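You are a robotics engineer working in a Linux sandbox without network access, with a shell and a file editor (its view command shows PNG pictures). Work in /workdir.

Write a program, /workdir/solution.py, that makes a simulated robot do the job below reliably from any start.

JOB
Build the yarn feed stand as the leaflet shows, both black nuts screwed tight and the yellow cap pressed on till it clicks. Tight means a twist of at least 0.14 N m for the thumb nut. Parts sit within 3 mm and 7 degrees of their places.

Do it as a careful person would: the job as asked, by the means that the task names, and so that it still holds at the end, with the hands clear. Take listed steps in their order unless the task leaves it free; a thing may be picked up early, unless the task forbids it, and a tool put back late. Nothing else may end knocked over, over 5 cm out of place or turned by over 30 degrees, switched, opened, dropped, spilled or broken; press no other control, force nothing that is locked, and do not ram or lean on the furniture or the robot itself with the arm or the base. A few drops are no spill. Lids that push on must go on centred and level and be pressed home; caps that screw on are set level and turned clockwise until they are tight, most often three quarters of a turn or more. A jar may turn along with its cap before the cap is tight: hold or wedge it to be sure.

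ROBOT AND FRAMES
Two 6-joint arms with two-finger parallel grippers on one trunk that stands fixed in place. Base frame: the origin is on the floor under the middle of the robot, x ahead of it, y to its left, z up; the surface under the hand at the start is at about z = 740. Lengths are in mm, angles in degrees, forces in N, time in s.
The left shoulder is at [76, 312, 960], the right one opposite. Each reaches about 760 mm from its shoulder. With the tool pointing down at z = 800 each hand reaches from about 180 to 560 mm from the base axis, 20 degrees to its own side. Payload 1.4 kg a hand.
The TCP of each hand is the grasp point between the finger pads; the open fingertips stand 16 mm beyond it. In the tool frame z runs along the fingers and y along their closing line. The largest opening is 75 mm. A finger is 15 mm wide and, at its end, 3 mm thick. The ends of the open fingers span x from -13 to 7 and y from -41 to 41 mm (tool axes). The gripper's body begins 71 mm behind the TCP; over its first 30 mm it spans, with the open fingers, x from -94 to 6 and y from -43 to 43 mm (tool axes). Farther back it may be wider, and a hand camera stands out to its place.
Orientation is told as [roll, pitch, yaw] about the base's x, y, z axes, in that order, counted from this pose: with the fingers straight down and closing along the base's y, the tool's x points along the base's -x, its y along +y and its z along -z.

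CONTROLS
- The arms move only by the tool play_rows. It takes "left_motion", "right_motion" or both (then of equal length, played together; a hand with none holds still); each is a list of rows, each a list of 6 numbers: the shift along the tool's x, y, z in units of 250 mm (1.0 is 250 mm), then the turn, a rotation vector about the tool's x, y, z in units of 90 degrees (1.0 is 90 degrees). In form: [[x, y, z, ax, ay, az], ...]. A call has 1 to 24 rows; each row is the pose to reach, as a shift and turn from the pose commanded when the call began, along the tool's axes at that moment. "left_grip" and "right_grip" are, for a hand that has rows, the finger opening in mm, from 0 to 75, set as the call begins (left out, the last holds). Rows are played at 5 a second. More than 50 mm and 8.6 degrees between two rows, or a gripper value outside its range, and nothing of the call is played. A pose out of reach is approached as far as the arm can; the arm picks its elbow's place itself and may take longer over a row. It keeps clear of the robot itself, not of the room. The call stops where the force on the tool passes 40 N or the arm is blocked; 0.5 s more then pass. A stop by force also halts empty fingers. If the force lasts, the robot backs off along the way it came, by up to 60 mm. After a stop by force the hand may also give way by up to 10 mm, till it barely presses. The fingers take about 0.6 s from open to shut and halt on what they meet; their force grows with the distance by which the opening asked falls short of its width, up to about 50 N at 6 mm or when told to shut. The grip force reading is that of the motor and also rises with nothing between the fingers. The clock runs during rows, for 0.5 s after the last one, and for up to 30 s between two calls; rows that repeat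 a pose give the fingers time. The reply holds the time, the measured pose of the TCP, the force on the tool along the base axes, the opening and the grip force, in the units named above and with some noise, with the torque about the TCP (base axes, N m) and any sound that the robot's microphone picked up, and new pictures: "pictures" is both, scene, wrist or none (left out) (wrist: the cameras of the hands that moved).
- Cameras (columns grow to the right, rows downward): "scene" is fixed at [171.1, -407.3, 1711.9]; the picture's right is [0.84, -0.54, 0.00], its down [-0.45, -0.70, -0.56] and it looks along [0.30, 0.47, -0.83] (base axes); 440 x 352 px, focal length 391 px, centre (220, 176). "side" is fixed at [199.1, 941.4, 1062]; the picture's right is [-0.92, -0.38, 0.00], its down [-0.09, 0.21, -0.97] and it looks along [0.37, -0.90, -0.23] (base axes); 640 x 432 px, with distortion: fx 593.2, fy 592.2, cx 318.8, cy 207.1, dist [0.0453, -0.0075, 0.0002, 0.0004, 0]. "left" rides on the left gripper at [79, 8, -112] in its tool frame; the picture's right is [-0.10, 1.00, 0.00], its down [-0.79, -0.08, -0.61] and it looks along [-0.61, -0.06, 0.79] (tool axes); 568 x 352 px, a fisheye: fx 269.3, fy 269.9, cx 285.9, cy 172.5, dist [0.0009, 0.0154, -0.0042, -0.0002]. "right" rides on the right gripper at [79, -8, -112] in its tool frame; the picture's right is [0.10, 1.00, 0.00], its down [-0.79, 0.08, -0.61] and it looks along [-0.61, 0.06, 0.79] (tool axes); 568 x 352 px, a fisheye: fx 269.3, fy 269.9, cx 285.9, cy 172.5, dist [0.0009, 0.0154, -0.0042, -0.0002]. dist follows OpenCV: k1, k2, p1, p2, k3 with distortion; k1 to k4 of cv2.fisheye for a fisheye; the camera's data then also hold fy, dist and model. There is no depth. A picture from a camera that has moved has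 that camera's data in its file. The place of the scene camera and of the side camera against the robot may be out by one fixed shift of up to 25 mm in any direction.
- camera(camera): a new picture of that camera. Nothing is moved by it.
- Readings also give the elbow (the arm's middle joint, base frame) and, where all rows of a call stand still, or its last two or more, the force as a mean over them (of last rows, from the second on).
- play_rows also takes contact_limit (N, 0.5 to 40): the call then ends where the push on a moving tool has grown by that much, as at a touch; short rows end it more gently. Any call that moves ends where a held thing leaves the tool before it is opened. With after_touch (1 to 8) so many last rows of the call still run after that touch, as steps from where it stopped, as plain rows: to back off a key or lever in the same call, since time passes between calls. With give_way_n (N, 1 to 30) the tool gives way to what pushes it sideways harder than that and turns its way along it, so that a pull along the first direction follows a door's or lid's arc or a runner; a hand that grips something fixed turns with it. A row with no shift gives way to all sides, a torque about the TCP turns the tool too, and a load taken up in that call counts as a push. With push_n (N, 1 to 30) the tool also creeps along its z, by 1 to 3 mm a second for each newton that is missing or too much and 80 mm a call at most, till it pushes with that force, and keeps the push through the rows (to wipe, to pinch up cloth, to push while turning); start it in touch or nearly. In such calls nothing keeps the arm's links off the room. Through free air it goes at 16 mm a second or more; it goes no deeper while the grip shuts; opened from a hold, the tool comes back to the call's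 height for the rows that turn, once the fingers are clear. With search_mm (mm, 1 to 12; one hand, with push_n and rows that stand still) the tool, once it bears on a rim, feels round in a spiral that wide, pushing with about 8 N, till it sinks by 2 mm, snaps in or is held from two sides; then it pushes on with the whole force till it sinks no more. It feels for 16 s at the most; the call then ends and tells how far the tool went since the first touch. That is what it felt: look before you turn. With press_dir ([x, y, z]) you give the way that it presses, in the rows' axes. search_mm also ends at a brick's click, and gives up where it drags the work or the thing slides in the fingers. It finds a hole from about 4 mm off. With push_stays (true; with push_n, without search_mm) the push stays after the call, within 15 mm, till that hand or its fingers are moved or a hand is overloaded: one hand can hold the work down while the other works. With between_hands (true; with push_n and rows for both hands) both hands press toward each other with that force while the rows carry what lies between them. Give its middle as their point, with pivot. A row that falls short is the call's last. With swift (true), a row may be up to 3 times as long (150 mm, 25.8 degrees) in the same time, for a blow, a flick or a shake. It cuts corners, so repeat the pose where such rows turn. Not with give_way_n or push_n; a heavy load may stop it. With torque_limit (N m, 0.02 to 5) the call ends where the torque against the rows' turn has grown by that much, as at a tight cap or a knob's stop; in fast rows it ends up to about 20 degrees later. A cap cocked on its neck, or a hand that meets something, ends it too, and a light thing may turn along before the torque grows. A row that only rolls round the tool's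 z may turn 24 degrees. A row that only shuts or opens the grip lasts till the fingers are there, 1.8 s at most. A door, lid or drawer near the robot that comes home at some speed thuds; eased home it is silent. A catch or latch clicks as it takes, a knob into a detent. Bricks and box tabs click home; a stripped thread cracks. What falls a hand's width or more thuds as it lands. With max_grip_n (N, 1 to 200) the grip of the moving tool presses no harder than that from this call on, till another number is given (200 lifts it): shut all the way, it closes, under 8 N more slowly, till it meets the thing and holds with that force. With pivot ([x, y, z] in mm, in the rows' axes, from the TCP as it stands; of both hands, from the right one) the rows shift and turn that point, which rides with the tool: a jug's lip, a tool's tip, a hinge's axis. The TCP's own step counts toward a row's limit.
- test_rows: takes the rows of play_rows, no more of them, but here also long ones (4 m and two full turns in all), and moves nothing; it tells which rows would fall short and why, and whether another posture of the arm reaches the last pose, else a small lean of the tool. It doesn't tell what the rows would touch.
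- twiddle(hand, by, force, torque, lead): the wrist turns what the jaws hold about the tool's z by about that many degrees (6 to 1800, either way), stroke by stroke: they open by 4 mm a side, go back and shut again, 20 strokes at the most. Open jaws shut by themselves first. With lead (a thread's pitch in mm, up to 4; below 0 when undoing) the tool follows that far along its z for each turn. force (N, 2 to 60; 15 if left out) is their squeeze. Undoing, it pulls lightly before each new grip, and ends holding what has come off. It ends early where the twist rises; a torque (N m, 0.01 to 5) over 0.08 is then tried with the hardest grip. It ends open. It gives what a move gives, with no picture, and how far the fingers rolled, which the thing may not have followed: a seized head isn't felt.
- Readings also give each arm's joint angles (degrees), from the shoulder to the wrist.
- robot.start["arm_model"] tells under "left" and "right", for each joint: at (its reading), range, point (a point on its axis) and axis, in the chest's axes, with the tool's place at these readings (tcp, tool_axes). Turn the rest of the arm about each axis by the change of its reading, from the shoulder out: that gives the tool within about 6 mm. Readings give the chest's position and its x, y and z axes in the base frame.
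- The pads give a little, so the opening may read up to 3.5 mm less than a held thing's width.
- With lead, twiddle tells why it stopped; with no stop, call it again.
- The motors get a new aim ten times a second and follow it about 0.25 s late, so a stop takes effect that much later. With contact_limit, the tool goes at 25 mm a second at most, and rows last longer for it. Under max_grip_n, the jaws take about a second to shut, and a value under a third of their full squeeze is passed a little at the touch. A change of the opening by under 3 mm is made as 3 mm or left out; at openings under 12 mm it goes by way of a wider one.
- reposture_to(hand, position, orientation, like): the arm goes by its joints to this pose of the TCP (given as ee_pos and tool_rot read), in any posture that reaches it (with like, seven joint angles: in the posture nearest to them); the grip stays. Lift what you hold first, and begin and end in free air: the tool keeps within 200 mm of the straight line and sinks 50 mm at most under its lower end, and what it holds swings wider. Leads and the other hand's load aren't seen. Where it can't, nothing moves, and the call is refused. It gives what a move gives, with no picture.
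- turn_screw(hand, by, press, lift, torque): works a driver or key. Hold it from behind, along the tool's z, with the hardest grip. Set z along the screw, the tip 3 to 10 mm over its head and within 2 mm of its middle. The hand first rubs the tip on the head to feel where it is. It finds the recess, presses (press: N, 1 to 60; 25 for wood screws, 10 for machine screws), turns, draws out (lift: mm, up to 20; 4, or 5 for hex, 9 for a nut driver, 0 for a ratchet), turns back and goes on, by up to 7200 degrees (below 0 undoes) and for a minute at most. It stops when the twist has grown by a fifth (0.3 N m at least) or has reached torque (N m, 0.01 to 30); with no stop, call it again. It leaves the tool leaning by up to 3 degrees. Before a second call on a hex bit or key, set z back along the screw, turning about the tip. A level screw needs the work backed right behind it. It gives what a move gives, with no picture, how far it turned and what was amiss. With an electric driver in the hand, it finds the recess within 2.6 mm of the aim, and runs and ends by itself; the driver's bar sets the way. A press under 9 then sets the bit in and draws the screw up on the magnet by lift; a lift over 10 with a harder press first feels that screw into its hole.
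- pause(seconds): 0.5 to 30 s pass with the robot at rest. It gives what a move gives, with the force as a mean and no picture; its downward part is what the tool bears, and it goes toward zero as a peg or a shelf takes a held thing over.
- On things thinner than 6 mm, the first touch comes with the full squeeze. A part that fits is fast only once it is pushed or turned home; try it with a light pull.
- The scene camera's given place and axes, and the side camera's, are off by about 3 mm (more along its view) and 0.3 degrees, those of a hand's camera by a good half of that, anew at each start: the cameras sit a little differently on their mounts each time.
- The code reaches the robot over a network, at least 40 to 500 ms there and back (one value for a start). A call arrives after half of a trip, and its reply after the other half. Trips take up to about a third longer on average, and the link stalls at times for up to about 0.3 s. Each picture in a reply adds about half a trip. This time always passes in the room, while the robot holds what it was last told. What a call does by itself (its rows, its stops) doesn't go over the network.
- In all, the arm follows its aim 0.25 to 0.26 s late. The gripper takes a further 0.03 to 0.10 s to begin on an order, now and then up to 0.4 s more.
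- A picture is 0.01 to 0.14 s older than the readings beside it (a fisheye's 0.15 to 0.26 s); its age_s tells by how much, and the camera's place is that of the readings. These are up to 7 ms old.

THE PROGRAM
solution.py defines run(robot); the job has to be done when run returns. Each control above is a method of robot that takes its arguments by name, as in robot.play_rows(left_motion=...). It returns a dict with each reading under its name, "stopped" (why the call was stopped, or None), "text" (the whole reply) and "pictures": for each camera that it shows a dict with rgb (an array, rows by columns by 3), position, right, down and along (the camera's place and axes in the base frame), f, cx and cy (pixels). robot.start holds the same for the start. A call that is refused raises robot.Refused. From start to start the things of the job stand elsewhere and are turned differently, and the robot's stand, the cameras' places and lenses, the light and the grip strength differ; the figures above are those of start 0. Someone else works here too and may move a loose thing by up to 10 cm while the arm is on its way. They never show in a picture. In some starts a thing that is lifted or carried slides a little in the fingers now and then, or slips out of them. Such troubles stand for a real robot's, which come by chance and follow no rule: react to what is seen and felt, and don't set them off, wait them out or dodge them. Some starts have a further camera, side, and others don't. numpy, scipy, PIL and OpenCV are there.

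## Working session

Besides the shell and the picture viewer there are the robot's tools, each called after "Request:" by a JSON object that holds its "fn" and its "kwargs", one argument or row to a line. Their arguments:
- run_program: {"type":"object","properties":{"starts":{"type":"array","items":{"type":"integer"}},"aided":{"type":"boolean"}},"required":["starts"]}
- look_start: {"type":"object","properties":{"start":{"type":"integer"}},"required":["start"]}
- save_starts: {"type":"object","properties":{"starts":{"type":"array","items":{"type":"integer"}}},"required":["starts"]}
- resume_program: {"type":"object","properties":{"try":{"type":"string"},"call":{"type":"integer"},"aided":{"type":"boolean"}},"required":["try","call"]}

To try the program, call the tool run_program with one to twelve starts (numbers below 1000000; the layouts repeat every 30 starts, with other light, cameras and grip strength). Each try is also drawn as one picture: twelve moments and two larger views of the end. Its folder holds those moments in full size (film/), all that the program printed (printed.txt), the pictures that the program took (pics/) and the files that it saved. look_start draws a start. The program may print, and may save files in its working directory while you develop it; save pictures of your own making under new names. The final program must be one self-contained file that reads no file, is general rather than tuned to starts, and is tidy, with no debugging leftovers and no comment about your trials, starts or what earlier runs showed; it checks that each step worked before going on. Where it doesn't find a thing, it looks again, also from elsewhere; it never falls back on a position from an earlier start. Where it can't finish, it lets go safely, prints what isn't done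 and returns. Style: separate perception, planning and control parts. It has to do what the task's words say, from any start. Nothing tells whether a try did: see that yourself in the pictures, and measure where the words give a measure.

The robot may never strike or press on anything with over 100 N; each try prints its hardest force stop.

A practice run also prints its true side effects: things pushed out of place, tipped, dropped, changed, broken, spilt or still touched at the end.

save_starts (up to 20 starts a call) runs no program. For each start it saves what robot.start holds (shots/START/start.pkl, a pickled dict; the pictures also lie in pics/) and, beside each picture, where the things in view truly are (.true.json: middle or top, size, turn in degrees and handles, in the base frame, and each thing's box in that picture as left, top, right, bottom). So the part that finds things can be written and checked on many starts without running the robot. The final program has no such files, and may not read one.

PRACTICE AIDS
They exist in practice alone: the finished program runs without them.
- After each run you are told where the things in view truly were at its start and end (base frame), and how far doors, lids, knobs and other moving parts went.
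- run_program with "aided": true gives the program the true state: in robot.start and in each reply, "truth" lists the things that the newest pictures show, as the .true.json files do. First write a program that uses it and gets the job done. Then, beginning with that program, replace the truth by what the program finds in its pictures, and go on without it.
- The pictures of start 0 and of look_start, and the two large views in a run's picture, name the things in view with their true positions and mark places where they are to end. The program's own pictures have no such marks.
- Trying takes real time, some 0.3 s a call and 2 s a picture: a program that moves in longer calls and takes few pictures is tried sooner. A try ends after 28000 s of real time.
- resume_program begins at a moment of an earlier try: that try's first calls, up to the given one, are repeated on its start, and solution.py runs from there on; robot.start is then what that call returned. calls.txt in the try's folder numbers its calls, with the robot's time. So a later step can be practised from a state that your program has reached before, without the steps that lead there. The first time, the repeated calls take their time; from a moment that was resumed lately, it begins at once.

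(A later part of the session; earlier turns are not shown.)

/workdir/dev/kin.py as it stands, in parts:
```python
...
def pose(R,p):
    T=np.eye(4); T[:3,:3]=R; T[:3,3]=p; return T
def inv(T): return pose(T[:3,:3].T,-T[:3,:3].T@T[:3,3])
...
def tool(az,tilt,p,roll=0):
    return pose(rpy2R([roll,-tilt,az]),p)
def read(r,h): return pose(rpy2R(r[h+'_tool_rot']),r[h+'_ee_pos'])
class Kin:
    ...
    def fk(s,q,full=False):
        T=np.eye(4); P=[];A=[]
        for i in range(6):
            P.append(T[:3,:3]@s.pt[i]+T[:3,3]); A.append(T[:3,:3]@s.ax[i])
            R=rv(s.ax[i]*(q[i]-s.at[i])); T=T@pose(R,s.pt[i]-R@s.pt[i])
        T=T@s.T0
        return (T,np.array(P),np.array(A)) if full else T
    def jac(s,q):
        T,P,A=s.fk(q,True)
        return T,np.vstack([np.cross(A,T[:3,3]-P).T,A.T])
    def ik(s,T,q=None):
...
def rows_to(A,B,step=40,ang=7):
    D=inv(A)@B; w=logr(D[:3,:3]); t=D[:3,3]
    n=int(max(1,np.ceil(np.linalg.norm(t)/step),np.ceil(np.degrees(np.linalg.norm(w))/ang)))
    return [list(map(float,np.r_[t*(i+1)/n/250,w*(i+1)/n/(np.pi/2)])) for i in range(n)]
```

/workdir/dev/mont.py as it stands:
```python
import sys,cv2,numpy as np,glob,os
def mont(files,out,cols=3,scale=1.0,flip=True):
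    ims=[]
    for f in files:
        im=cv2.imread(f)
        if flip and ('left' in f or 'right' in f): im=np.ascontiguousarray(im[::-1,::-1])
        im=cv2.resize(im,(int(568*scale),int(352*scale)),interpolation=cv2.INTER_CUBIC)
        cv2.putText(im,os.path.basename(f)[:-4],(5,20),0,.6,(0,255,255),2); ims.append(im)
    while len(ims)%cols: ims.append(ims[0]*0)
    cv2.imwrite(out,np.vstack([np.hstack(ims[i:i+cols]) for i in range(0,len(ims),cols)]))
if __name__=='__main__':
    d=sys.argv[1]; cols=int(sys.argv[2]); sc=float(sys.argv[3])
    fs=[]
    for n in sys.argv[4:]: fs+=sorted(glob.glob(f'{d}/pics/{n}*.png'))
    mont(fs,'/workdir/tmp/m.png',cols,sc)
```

View /workdir/tmp/m.png

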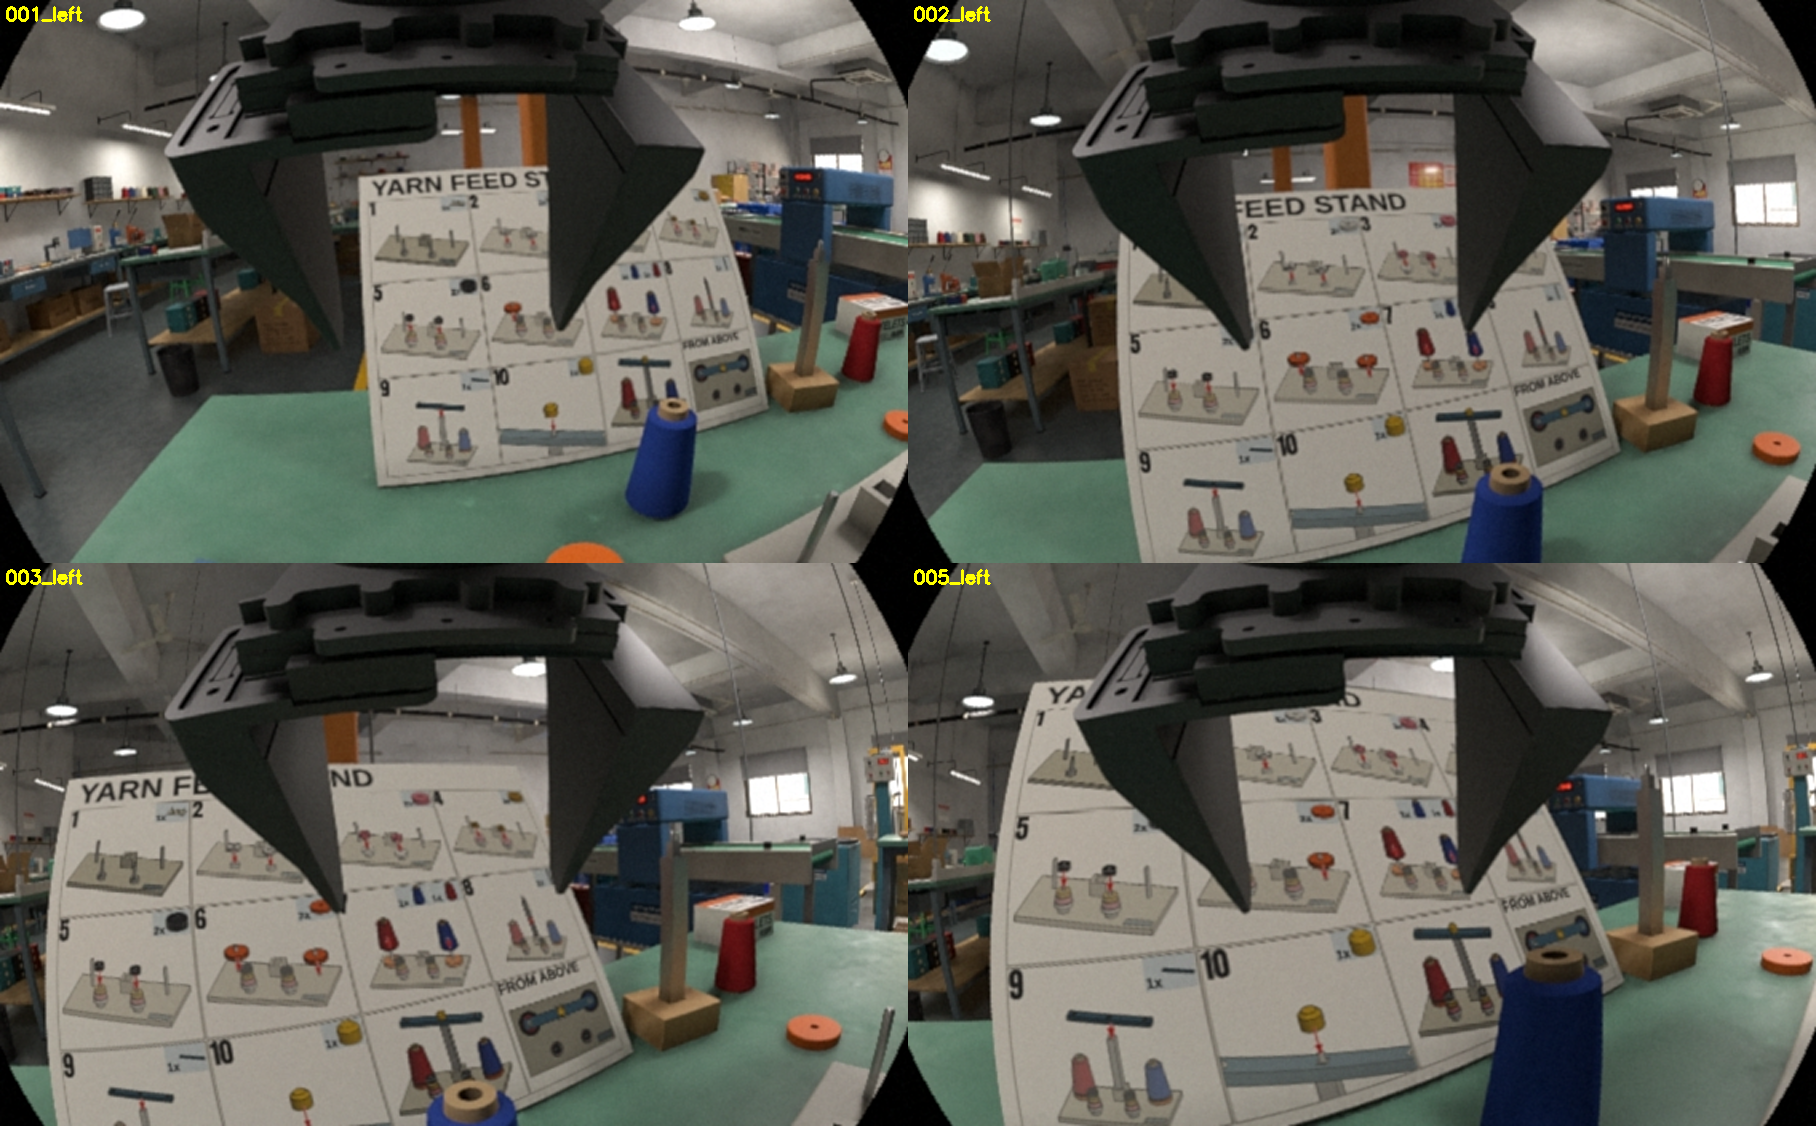

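```bash
cd /workdir && python3 dev/mont.py runs/003_start0 2 1.6 007 008 010 011 013 015
```

```text
(no output)
```

View /workdir/tmp/m.png

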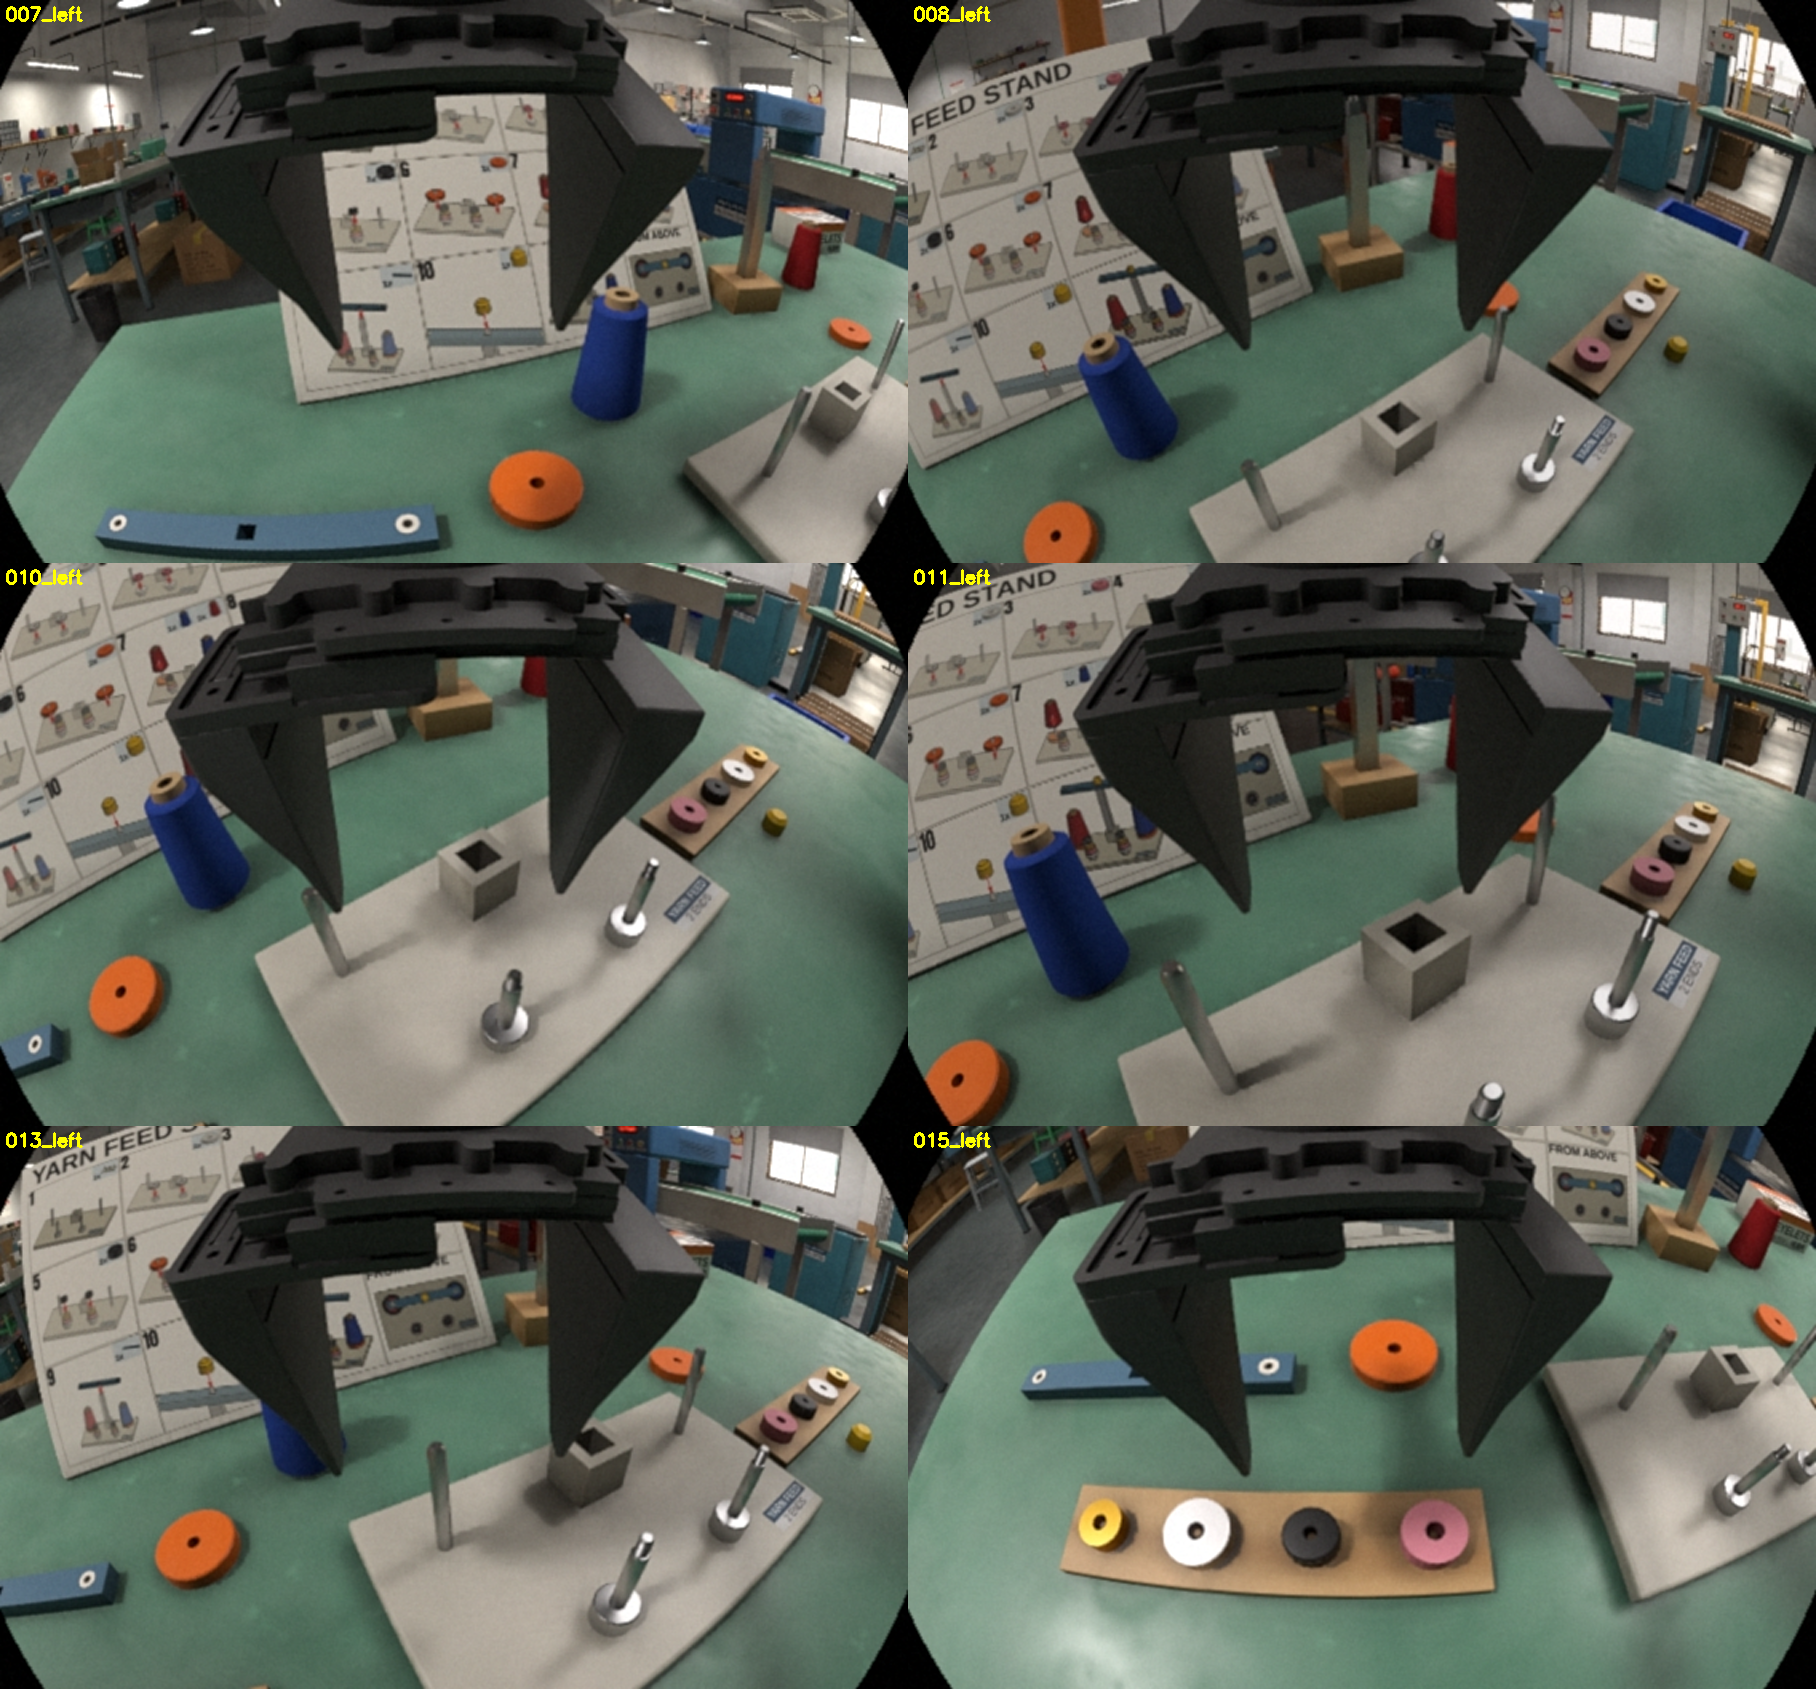

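```bash
cd /workdir && python3 dev/mont.py runs/003_start0 3 1.1 016 017 019 023 024 025 028 029 031 032 033 012; cat > dev/crop.py <<'E'
import sys,cv2,numpy as np
def crop(f,x,y,w,h,s,flip=True):
    im=cv2.imread(f) if isinstance(f,str) else f
    if flip: im=im[::-1,::-1]
    im=cv2.copyMakeBorder(np.ascontiguousarray(im),200,200,200,200,0)
    return cv2.resize(im[200+y-h//2:200+y+h//2,200+x-w//2:200+x+w//2],None,fx=s,fy=s,interpolation=cv2.INTER_CUBIC)
E
python3 -c "
import sys; sys.path.insert(0,'dev')
from crop import *
d='runs/003_start0/pics/'
a=[crop(d+'013_left.png',392,285,80,80,6),crop(d+'011_left.png',448,255,80,80,6),crop(d+'011_left.png',180,285,80,80,6),crop(d+'011_left.png',318,245,80,80,6)]
b=[crop(d+'015_left.png',150,252,80,80,6),crop(d+'015_left.png',215,255,80,80,6),crop(d+'015_left.png',300,255,80,80,6),crop(d+'015_left.png',304,143,80,80,6)]
cv2.imwrite('tmp/c.png',np.vstack([np.hstack(a),np.hstack(b)]))
"
```

```text
(no output)
```

View /workdir/tmp/m.png

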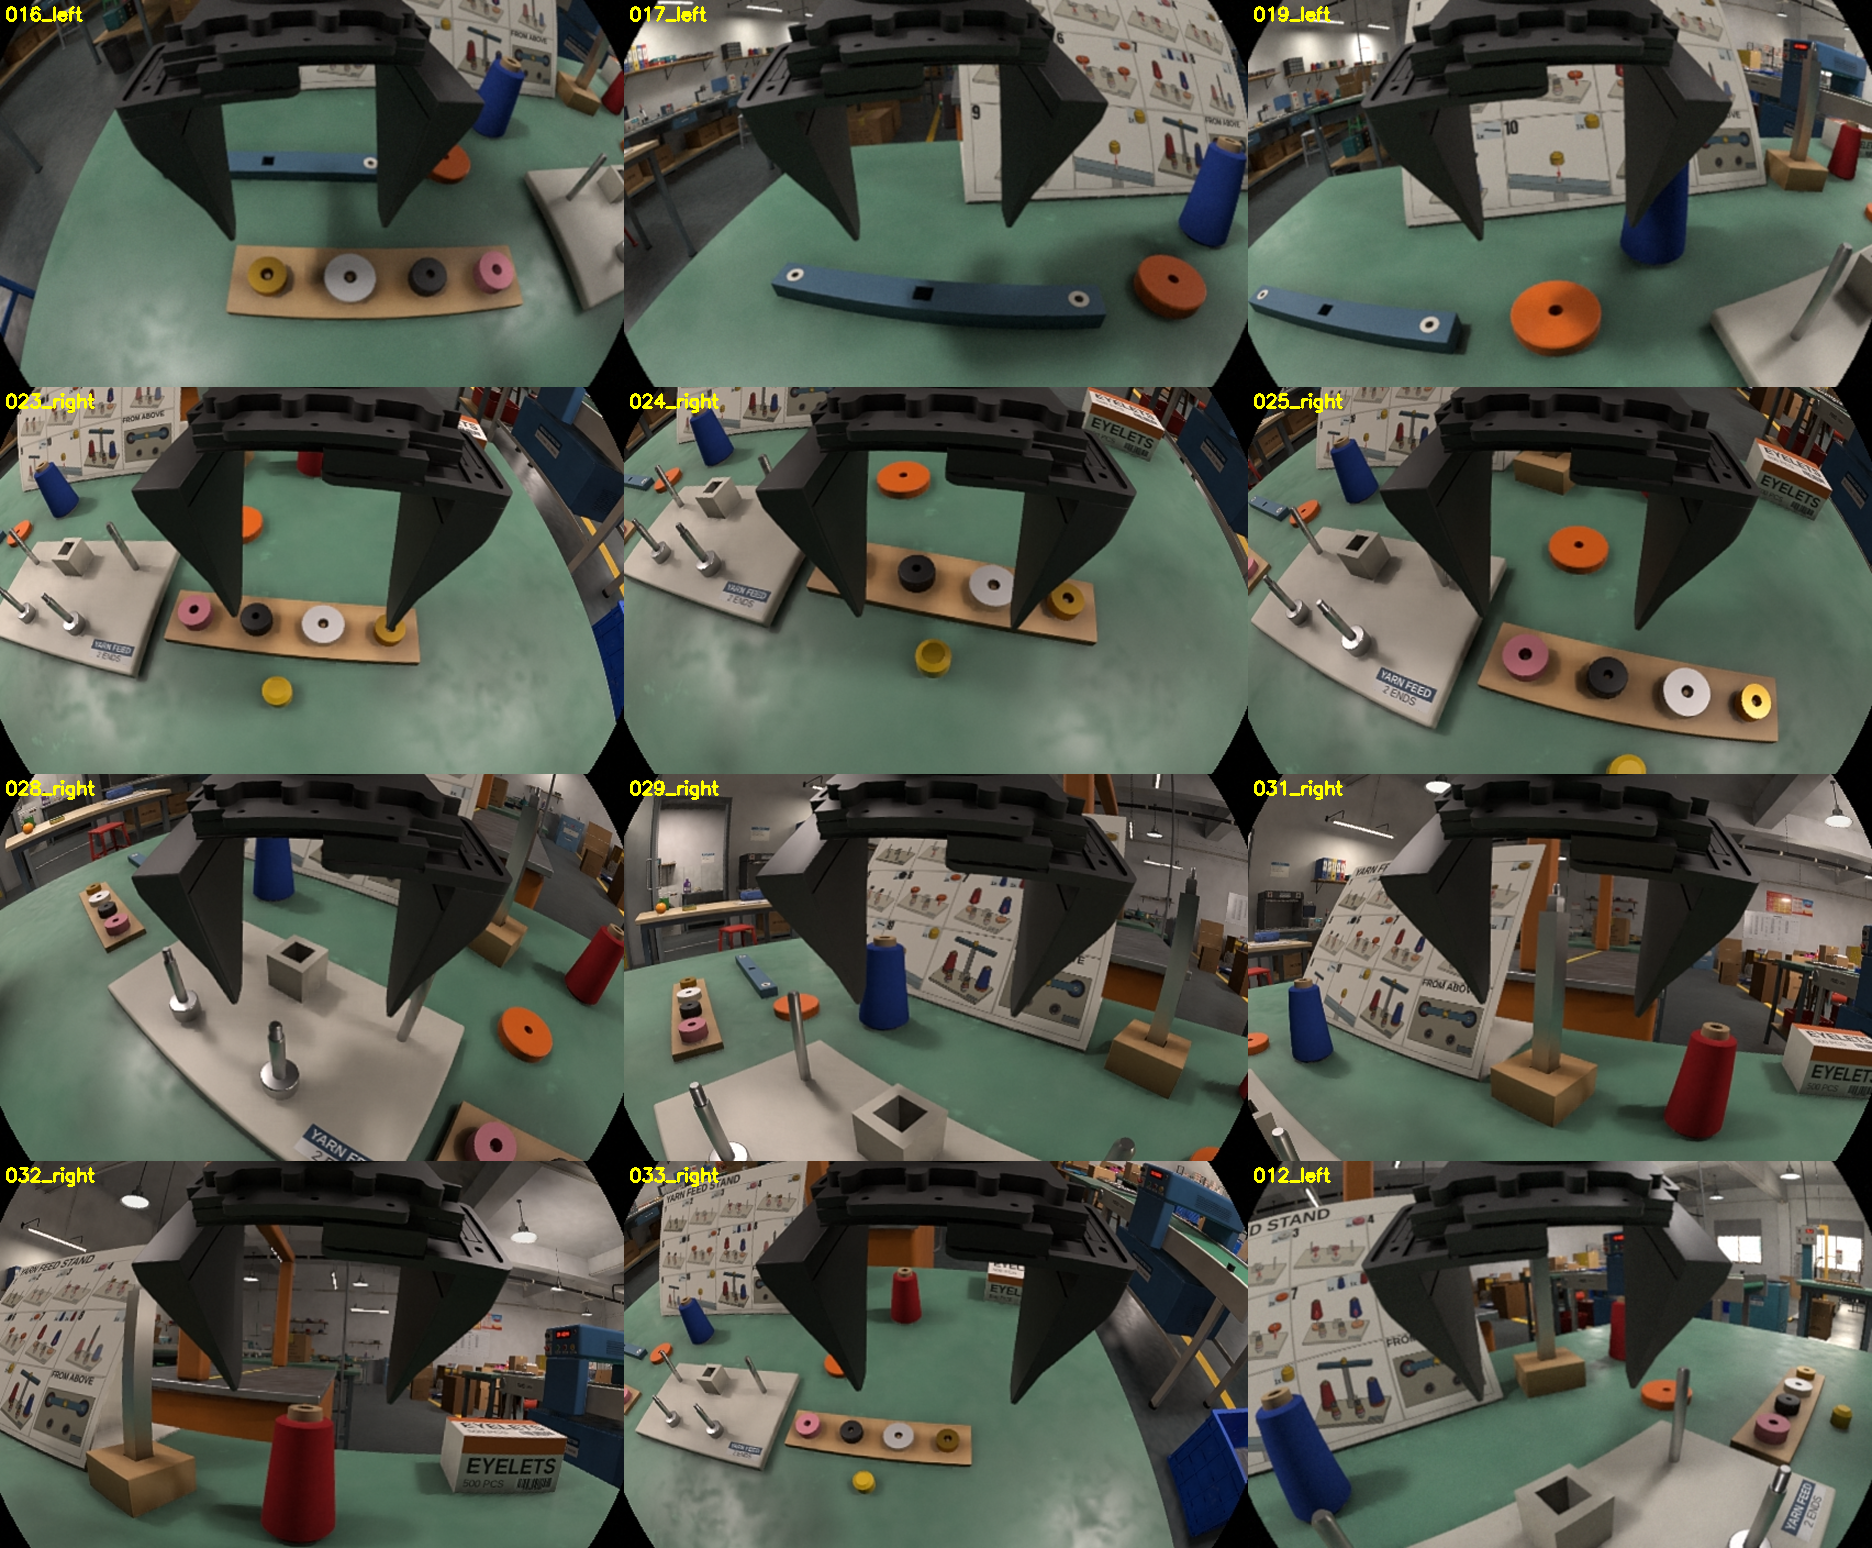

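View /workdir/tmp/c.png

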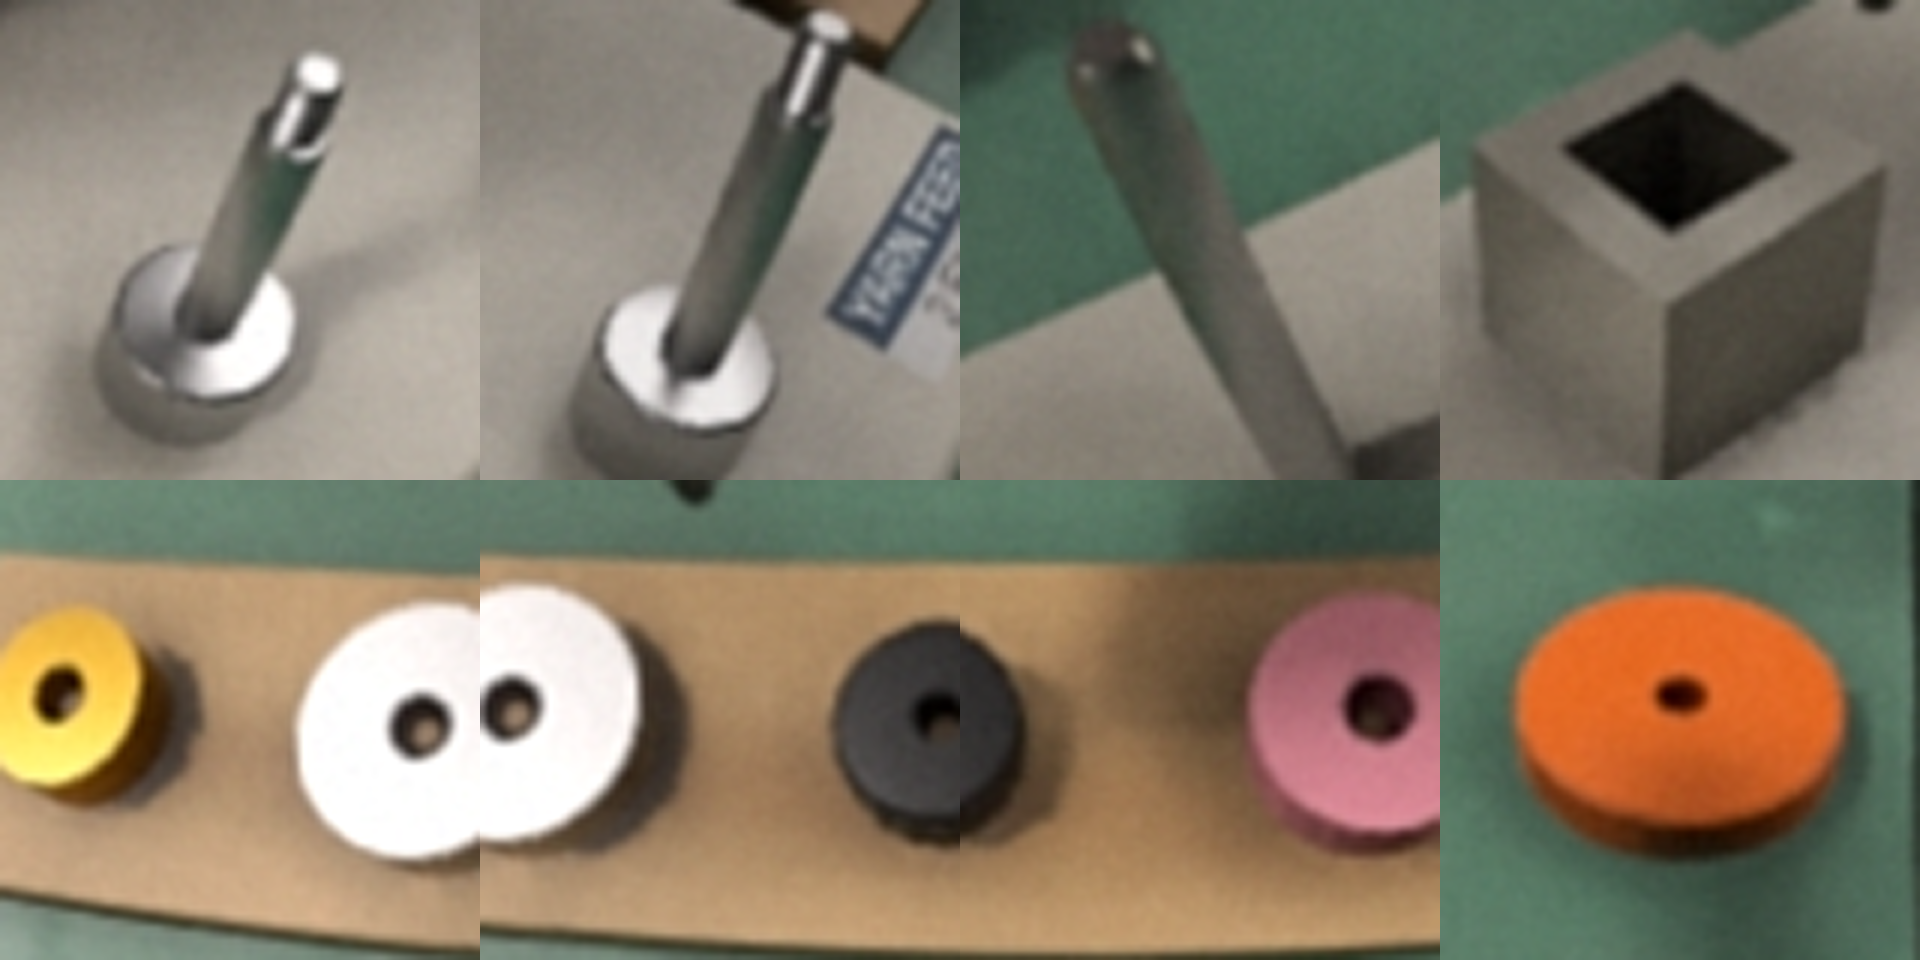

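```bash
cd /workdir && cat > tmp/a1.py <<'E'
import sys; sys.path.insert(0,'dev')
from kin import *
import pickle
np.set_printoptions(precision=2,suppress=True,linewidth=200)
S,LOG=pickle.load(open('runs/003_start0/log.pkl','rb'))
K={h:Kin(S,h) for h in('left','right')}
DQ=[];TAU=[]
for h,T,r in LOG:
    q=np.radians(np.array(r[h+'_joint angles'])[K[h].k]); F,J=K[h].jac(q); M=read(r,h)
    qc,_=K[h].ik(T,q); qm,_=K[h].ik(M,q)
    J[:3]/=1000
    tau=J.T@np.r_[r[h+'_ft_force'],r[h+'_wrist_torque']]
    p=r['pictures'][h]; C=pose(np.c_[p['right'],p['down'],p['along']],p['position']); X=inv(M)@C
    print(h[0],'fk-read',F[:3,3]-M[:3,3],'dq',np.degrees(qm-qc),'tau',tau,'cam',X[:3,3])
    DQ.append(qm-qc);TAU.append(tau)
DQ=np.array(DQ);TAU=np.array(TAU)
for j in range(6): print(j,np.polyfit(DQ[:,j],TAU[:,j],1),np.std(TAU[:,j]-np.polyval(np.polyfit(DQ[:,j],TAU[:,j],1),DQ[:,j])))
print(X)
E
python3 tmp/a1.py
```

```text
l fk-read [ 0.37 -0.36  0.4 ] dq [-0.29 -0.84  0.87  1.22 -0.85 -0.71] tau [-0.34  0.81  1.47  0.93  0.11 -0.07] cam [  78.11    7.7  -112.91]
l fk-read [0.44 0.28 0.56] dq [-0.26 -1.17  1.1   0.7   0.58  0.58] tau [ 0.22  0.25  1.09  0.85 -0.05  0.09] cam [  78.41    7.66 -112.97]
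l fk-read [ 0.1  -0.52  0.05] dq [-0.08 -1.23  1.21  0.6   0.87  0.65] tau [-0.64  0.4   1.29  0.95  0.12  0.04] cam [  78.48    7.35 -113.2 ]
l fk-read [ 0.02 -0.21  0.27] dq [ 0.16 -1.24  1.03  0.97  1.31  0.85] tau [ 0.32 -0.04  0.87  0.71 -0.17  0.12] cam [  78.25    7.66 -112.7 ]
l fk-read [0.27 0.26 0.42] dq [-0.19 -1.23  0.11 -0.54 -0.62  0.32] tau [-0.02 -0.17  0.63  0.58 -0.1   0.05] cam [  77.99    7.86 -112.8 ]
l fk-read [ 0.39 -0.49  0.48] dq [-0.59  0.8   0.79 -1.83 -0.91 -0.75] tau [ 0.22 -0.03 -0.62 -0.59 -0.08 -0.06] cam [  78.61    7.49 -113.07]
l fk-read [-0.32  0.1   0.08] dq [-0.03 -1.21  1.34 -1.18 -0.88 -0.86] tau [ 0.05  0.85  1.6   1.22 -0.02 -0.  ] cam [  78.8     7.39 -113.44]
l fk-read [-0.02 -0.02 -0.25] dq [-0.34 -0.96  1.66 -1.18 -0.87 -0.34] tau [ 0.01  0.82  1.5   1.21 -0.03 -0.02] cam [  78.64    7.68 -113.34]
l fk-read [0.05 0.12 0.16] dq [-0.07  1.55 -0.06  0.51 -0.03 -0.18] tau [ 0.2  -0.55 -1.48 -1.18 -0.02  0.01] cam [  78.57    7.71 -113.13]
l fk-read [-0.08 -0.29 -0.29] dq [-0.01  0.91 -0.5   0.89 -0.44 -0.38] tau [-0.16 -0.77 -1.14 -0.72  0.01 -0.05] cam [  78.69    7.89 -113.03]
l fk-read [-0.17 -0.29 -0.14] dq [-0.07  1.65 -0.09 -1.18 -0.64 -0.63] tau [-0.05 -0.37 -1.52 -1.27  0.01 -0.02] cam [  78.92    7.49 -113.5 ]
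l fk-read [-0.26  0.14  0.09] dq [-0.03 -0.94  0.58 -0.52  0.23 -0.33] tau [-0.51  0.81  1.55  1.13  0.22 -0.09] cam [  78.97    7.47 -113.33]
l fk-read [-0.15 -0.07  0.34] dq [-0.33 -1.99  2.09 -1.17  0.33  0.78] tau [-0.39  0.55  1.64  1.47  0.16  0.05] cam [  79.31    7.85 -113.44]
l fk-read [ 0.23 -0.17  0.44] dq [ 0.39  0.43 -0.51  0.86  0.53 -0.72] tau [ 0.09 -1.06 -1.22 -0.68 -0.02  0.01] cam [  78.59    7.32 -113.47]
l fk-read [0.2  0.04 0.03] dq [ 0.15  1.89  1.3  -1.15 -0.88 -0.65] tau [-0.25  1.11  0.77  0.23  0.06 -0.07] cam [  78.7     7.37 -113.11]
l fk-read [-0.06  0.34 -0.11] dq [ 0.08  0.91 -0.17 -1.34  0.67  0.37] tau [ 0.02 -0.08 -0.77 -0.73 -0.    0.02] cam [  78.55    7.9  -113.31]Traceback (most recent call last):
  File "/workdir/tmp/a1.py", line 13, in <module>
    p=r['pictures'][h]; C=pose(np.c_[p['right'],p['down'],p['along']],p['position']); X=inv(M)@C
      ~~~~~~~~~~~~~^^^
KeyError: 'left'
```

```bash
cd /workdir && cat > dev/exp2.py <<'E'
import pickle,os,sys
np.set_printoptions(precision=2,suppress=True,linewidth=200)
LOG=[]
def run(robot):
    S=robot.start
    K={h:Kin(S,h) for h in('left','right')}
    cmd={h:read(S,h) for h in K}
    def go(h,T,tag,hold=1,**k):
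        rows=rows_to(cmd[h],T); rows+=[rows[-1]]*hold
        r=robot.play_rows(**{h+'_motion':rows},**k)
        cmd[h]=T
        LOG.append((tag,h,T,r))
        return r
    h='left'
    T0=tool(-10,20,[480,220,880]); q0,_=K[h].ik(T0)
    go(h,T0,'go')
    for i in range(8): LOG.append(('pause',h,T0,robot.pause(seconds=.5 if i<6 else 3)))
    q=q0.copy()
    for s,n in((1,10),(-1,20),(1,20),(-1,10)):
        for i in range(n):
            q=q+s*np.radians(.3); go(h,K[h].fk(q),'step')
    for d in ([15,0,0],[0,15,0],[0,0,15],[0,0,-15],[-15,0,0],[10,10,10]):
        T=T0.copy(); T[:3,3]+=np.array(d)*2; go(h,T,'away'); go(h,T0,'back')
        rows=[]
        amp=np.radians([.8,2.2,2.2,1.8,1.3,1.3])
        for k,a in enumerate(np.linspace(1,0.1,12)):
            rows.append(rows_to(T0,K[h].fk(q0+amp*a*(-1)**k*np.array([1,1,1,1,1,1])),1000,1000)[0])
        rows.append([0.]*6)
        try:
            r=robot.play_rows(left_motion=rows,swift=True); LOG.append(('dither',h,T0,r))
        except robot.Refused as e: print(e)
    T=tool(-10,20,[400,220,800]); go(h,T,'go',left_grip=20)
    for i in range(22):
        T=T.copy(); T[2,3]-=5; r=go(h,T,'press',hold=2)
        if r['stopped']: print(r['text']); break
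    for i in range(22):
        T=T.copy(); T[2,3]+=5; r=go(h,T,'unpress',hold=2)
    T=tool(-10,20,[400,220,800]); go(h,T,'go')
    T=tool(-10,20,[400,220,730]); r=go(h,T,'contact',contact_limit=3); print(r['text'])
    r=robot.play_rows(left_motion=[[0.]*6]*3); LOG.append(('zero',h,T,r))
    r=robot.play_rows(left_motion=[[0.]*6]*10,push_n=10,press_dir=list(map(float,T[:3,:3].T@[0,0,-1]))); LOG.append(('push',h,T,r)); print(r['text'])
    r=robot.play_rows(left_motion=[[0.]*6]*3); LOG.append(('zero',h,T,r))
    r=robot.play_rows(left_motion=[list(map(float,np.r_[T[:3,:3].T@[0,0,40/250],0,0,0]))]*3); LOG.append(('up',h,T,r))
    r=robot.reposture_to(hand=h,position=[480,220,880],orientation=[0,-20,-10]); LOG.append(('repost',h,T0,r)); print(r['text'])
    r=robot.play_rows(left_motion=[[0.]*6]*3); LOG.append(('zero',h,T0,r))
    print(robot.test_rows(left_motion=[[0,0,.1,0,0,0],[-1.,0,0,0,0,0]])['text'])
    pickle.dump((S,LOG),open('log.pkl','wb'))
E
cat dev/kin.py dev/exp2.py > solution.py
```

```text
(no output)
```

Request:
{"fn": "run_program", "kwargs": {
  "starts": [0]
}}

```text
start 0: the program ran to its end; ended at 184 s after 137 calls; force stops 1, the hardest at 40 N; side effects: none; picture: runs/004_start0/film.png
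truly, at the start (base frame, mm): feed stand base middle [494.0, 27.0, 779.0], turned -89.0 degrees; tension disc middle [480.0, 360.0, 752.0], turned -96.0 degrees; wax ring middle [469.0, 250.0, 754.0], turned -96.0 degrees; brass weight middle [486.0, 414.0, 753.0], turned -96.0 degrees; cone seat middle [590.0, 250.0, 745.0], turned -100.0 degrees; yarn cone middle [734.0, -234.0, 785.0], turned -63.0 degrees; tension disc middle [488.0, -258.0, 752.0], turned -90.0 degrees; wax ring middle [488.0, -148.0, 754.0], turned -90.0 degrees; brass weight middle [488.0, -313.0, 753.0], turned -90.0 degrees; cone seat middle [606.0, -158.0, 745.0], turned -90.0 degrees; yarn cone middle [650.0, 165.0, 785.0], turned -128.0 degrees; square mast middle [735.0, -97.0, 837.0], turned -106.0 degrees; guide bar middle [593.0, 416.0, 747.0], turned -96.0 degrees; thumb nut middle [475.0, 305.0, 754.0], turned -96.0 degrees; thumb nut middle [488.0, -203.0, 754.0], turned -90.0 degrees; mast cap middle [431.0, -228.0, 748.0], turned -71.0 degrees
truly, at the end (base frame, mm): feed stand base middle [494.0, 27.0, 779.0], turned -89.0 degrees; tension disc middle [480.0, 360.0, 752.0], turned -96.0 degrees; wax ring middle [469.0, 250.0, 754.0], turned -96.0 degrees; brass weight middle [486.0, 414.0, 753.0], turned -96.0 degrees; cone seat middle [590.0, 250.0, 745.0], turned -100.0 degrees; yarn cone middle [734.0, -234.0, 785.0], turned -63.0 degrees; tension disc middle [488.0, -258.0, 752.0], turned -90.0 degrees; wax ring middle [488.0, -148.0, 754.0], turned -90.0 degrees; brass weight middle [488.0, -313.0, 753.0], turned -90.0 degrees; cone seat middle [606.0, -158.0, 745.0], turned -90.0 degrees; yarn cone middle [650.0, 165.0, 785.0], turned -128.0 degrees; square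 mast middle [735.0, -97.0, 837.0], turned -106.0 degrees; guide bar middle [593.0, 416.0, 747.0], turned -96.0 degrees; thumb nut middle [475.0, 305.0, 754.0], turned -96.0 degrees; thumb nut middle [488.0, -203.0, 754.0], turned -90.0 degrees; mast cap middle [431.0, -228.0, 748.0], turned -71.0 degrees
8, -10.2]
left_ft_force: [-1.0, 0.3, 2.1]
left_wrist_torque: [0.02, 0.06, 0.03]
left_gripper_width: 19.9
left_grasp_force: 0.0
left_joint angles: [13.0, 25.2, 0.0, 123.7, 10.3, 90.4, 2.6]
left_elbow: [189.0, 270.0, 1198.8]
right_ee_pos: [271.6, -448.3, 970.3]
right_tool_rot: [0.3, 1.0, -0.7]
right_ft_force: [-0.4, -0.3, -1.1]
right_wrist_torque: [0.01, 0.01, 0.01]
right_gripper_width: 74.9
right_grasp_force: 0.0
right_joint angles: [-30.1, 6.1, 0.0, 100.6, 74.4, 90.3, -29.4]
right_elbow: [102.0, -324.0, 1223.1]
left joints allow a turn about the tool's z of: [120.0, -120.0]
chest position: [0.2, -0.2, 959.9]
chest axes: [[1.0, 0.0, 0.0], [0.0, 1.0, 0.0], [0.0, 0.0, 1.0]]
stops so far: 1, the hardest at 40 N
time_s: 178.6
left_ee_pos: [405.3, 219.0, 758.1]
left_tool_rot: [-0.6, -20.7, -10.3]
left_ft_force: [-3.4, 0.5, 13.2]
left_mean force: [-1.29, 0.43, 6.06]
left_wrist_torque: [-0.11, 0.18, -0.05]
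left_gripper_width: 19.5
left_grasp_force: 0.1
left_joint angles: [13.1, 29.0, 0.0, 124.5, 5.9, 90.4, 2.6]
left_elbow: [203.9, 266.8, 1191.0]
right_ee_pos: [271.6, -448.3, 970.3]
right_tool_rot: [0.3, 1.0, -0.7]
right_ft_force: [-0.1, 0.8, -0.5]
right_mean force: [-0.19, 0.18, -0.03]
right_wrist_torque: [0.01, 0.02, 0.0]
right_gripper_width: 74.9
right_grasp_force: 0.0
right_joint angles: [-30.1, 6.1, 0.0, 100.6, 74.4, 90.3, -29.4]
right_elbow: [102.0, -324.0, 1223.1]
left joints allow a turn about the tool's z of: [120.0, -120.0]
chest position: [-0.0, -0.2, 959.9]
chest axes: [[1.0, 0.0, 0.0002], [0.0, 1.0, 0.0001], [-0.0002, -0.0001, 1.0]]
stops so far: 1, the hardest at 40 N
time_s: 182.5
left_ee_pos: [492.2, 215.0, 892.5]
left_tool_rot: [-0.2, -24.3, -9.9]
left_ft_force: [-2.4, 0.4, 0.3]
left_wrist_torque: [-0.05, -0.07, 0.04]
left_gripper_width: 19.9
left_grasp_force: 0.1
left_joint angles: [11.2, 26.7, 0.0, 92.3, 36.8, 90.4, 1.1]
left_elbow: [196.0, 273.3, 1196.1]
right_ee_pos: [271.6, -448.3, 970.3]
right_tool_rot: [0.3, 1.0, -0.7]
right_ft_force: [0.1, -0.5, -0.5]
right_wrist_torque: [0.02, 0.0, 0.0]
right_gripper_width: 74.9
right_grasp_force: 0.0
right_joint angles: [-30.1, 6.1, 0.0, 100.6, 74.4, 90.3, -29.4]
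right_elbow: [102.0, -324.0, 1223.1]
chest position: [0.2, -0.2, 959.9]
chest axes: [[1.0, 0.0, 0.0], [0.0, 1.0, 0.0], [0.0, 0.0, 1.0]]
stops so far: 1, the hardest at 40 N
left hand would fall short: row 2 (row 2: the arm can't take that pose from this posture; short by 134.0 mm and 0.0 degrees; no clear posture reaches the last pose from here)
```

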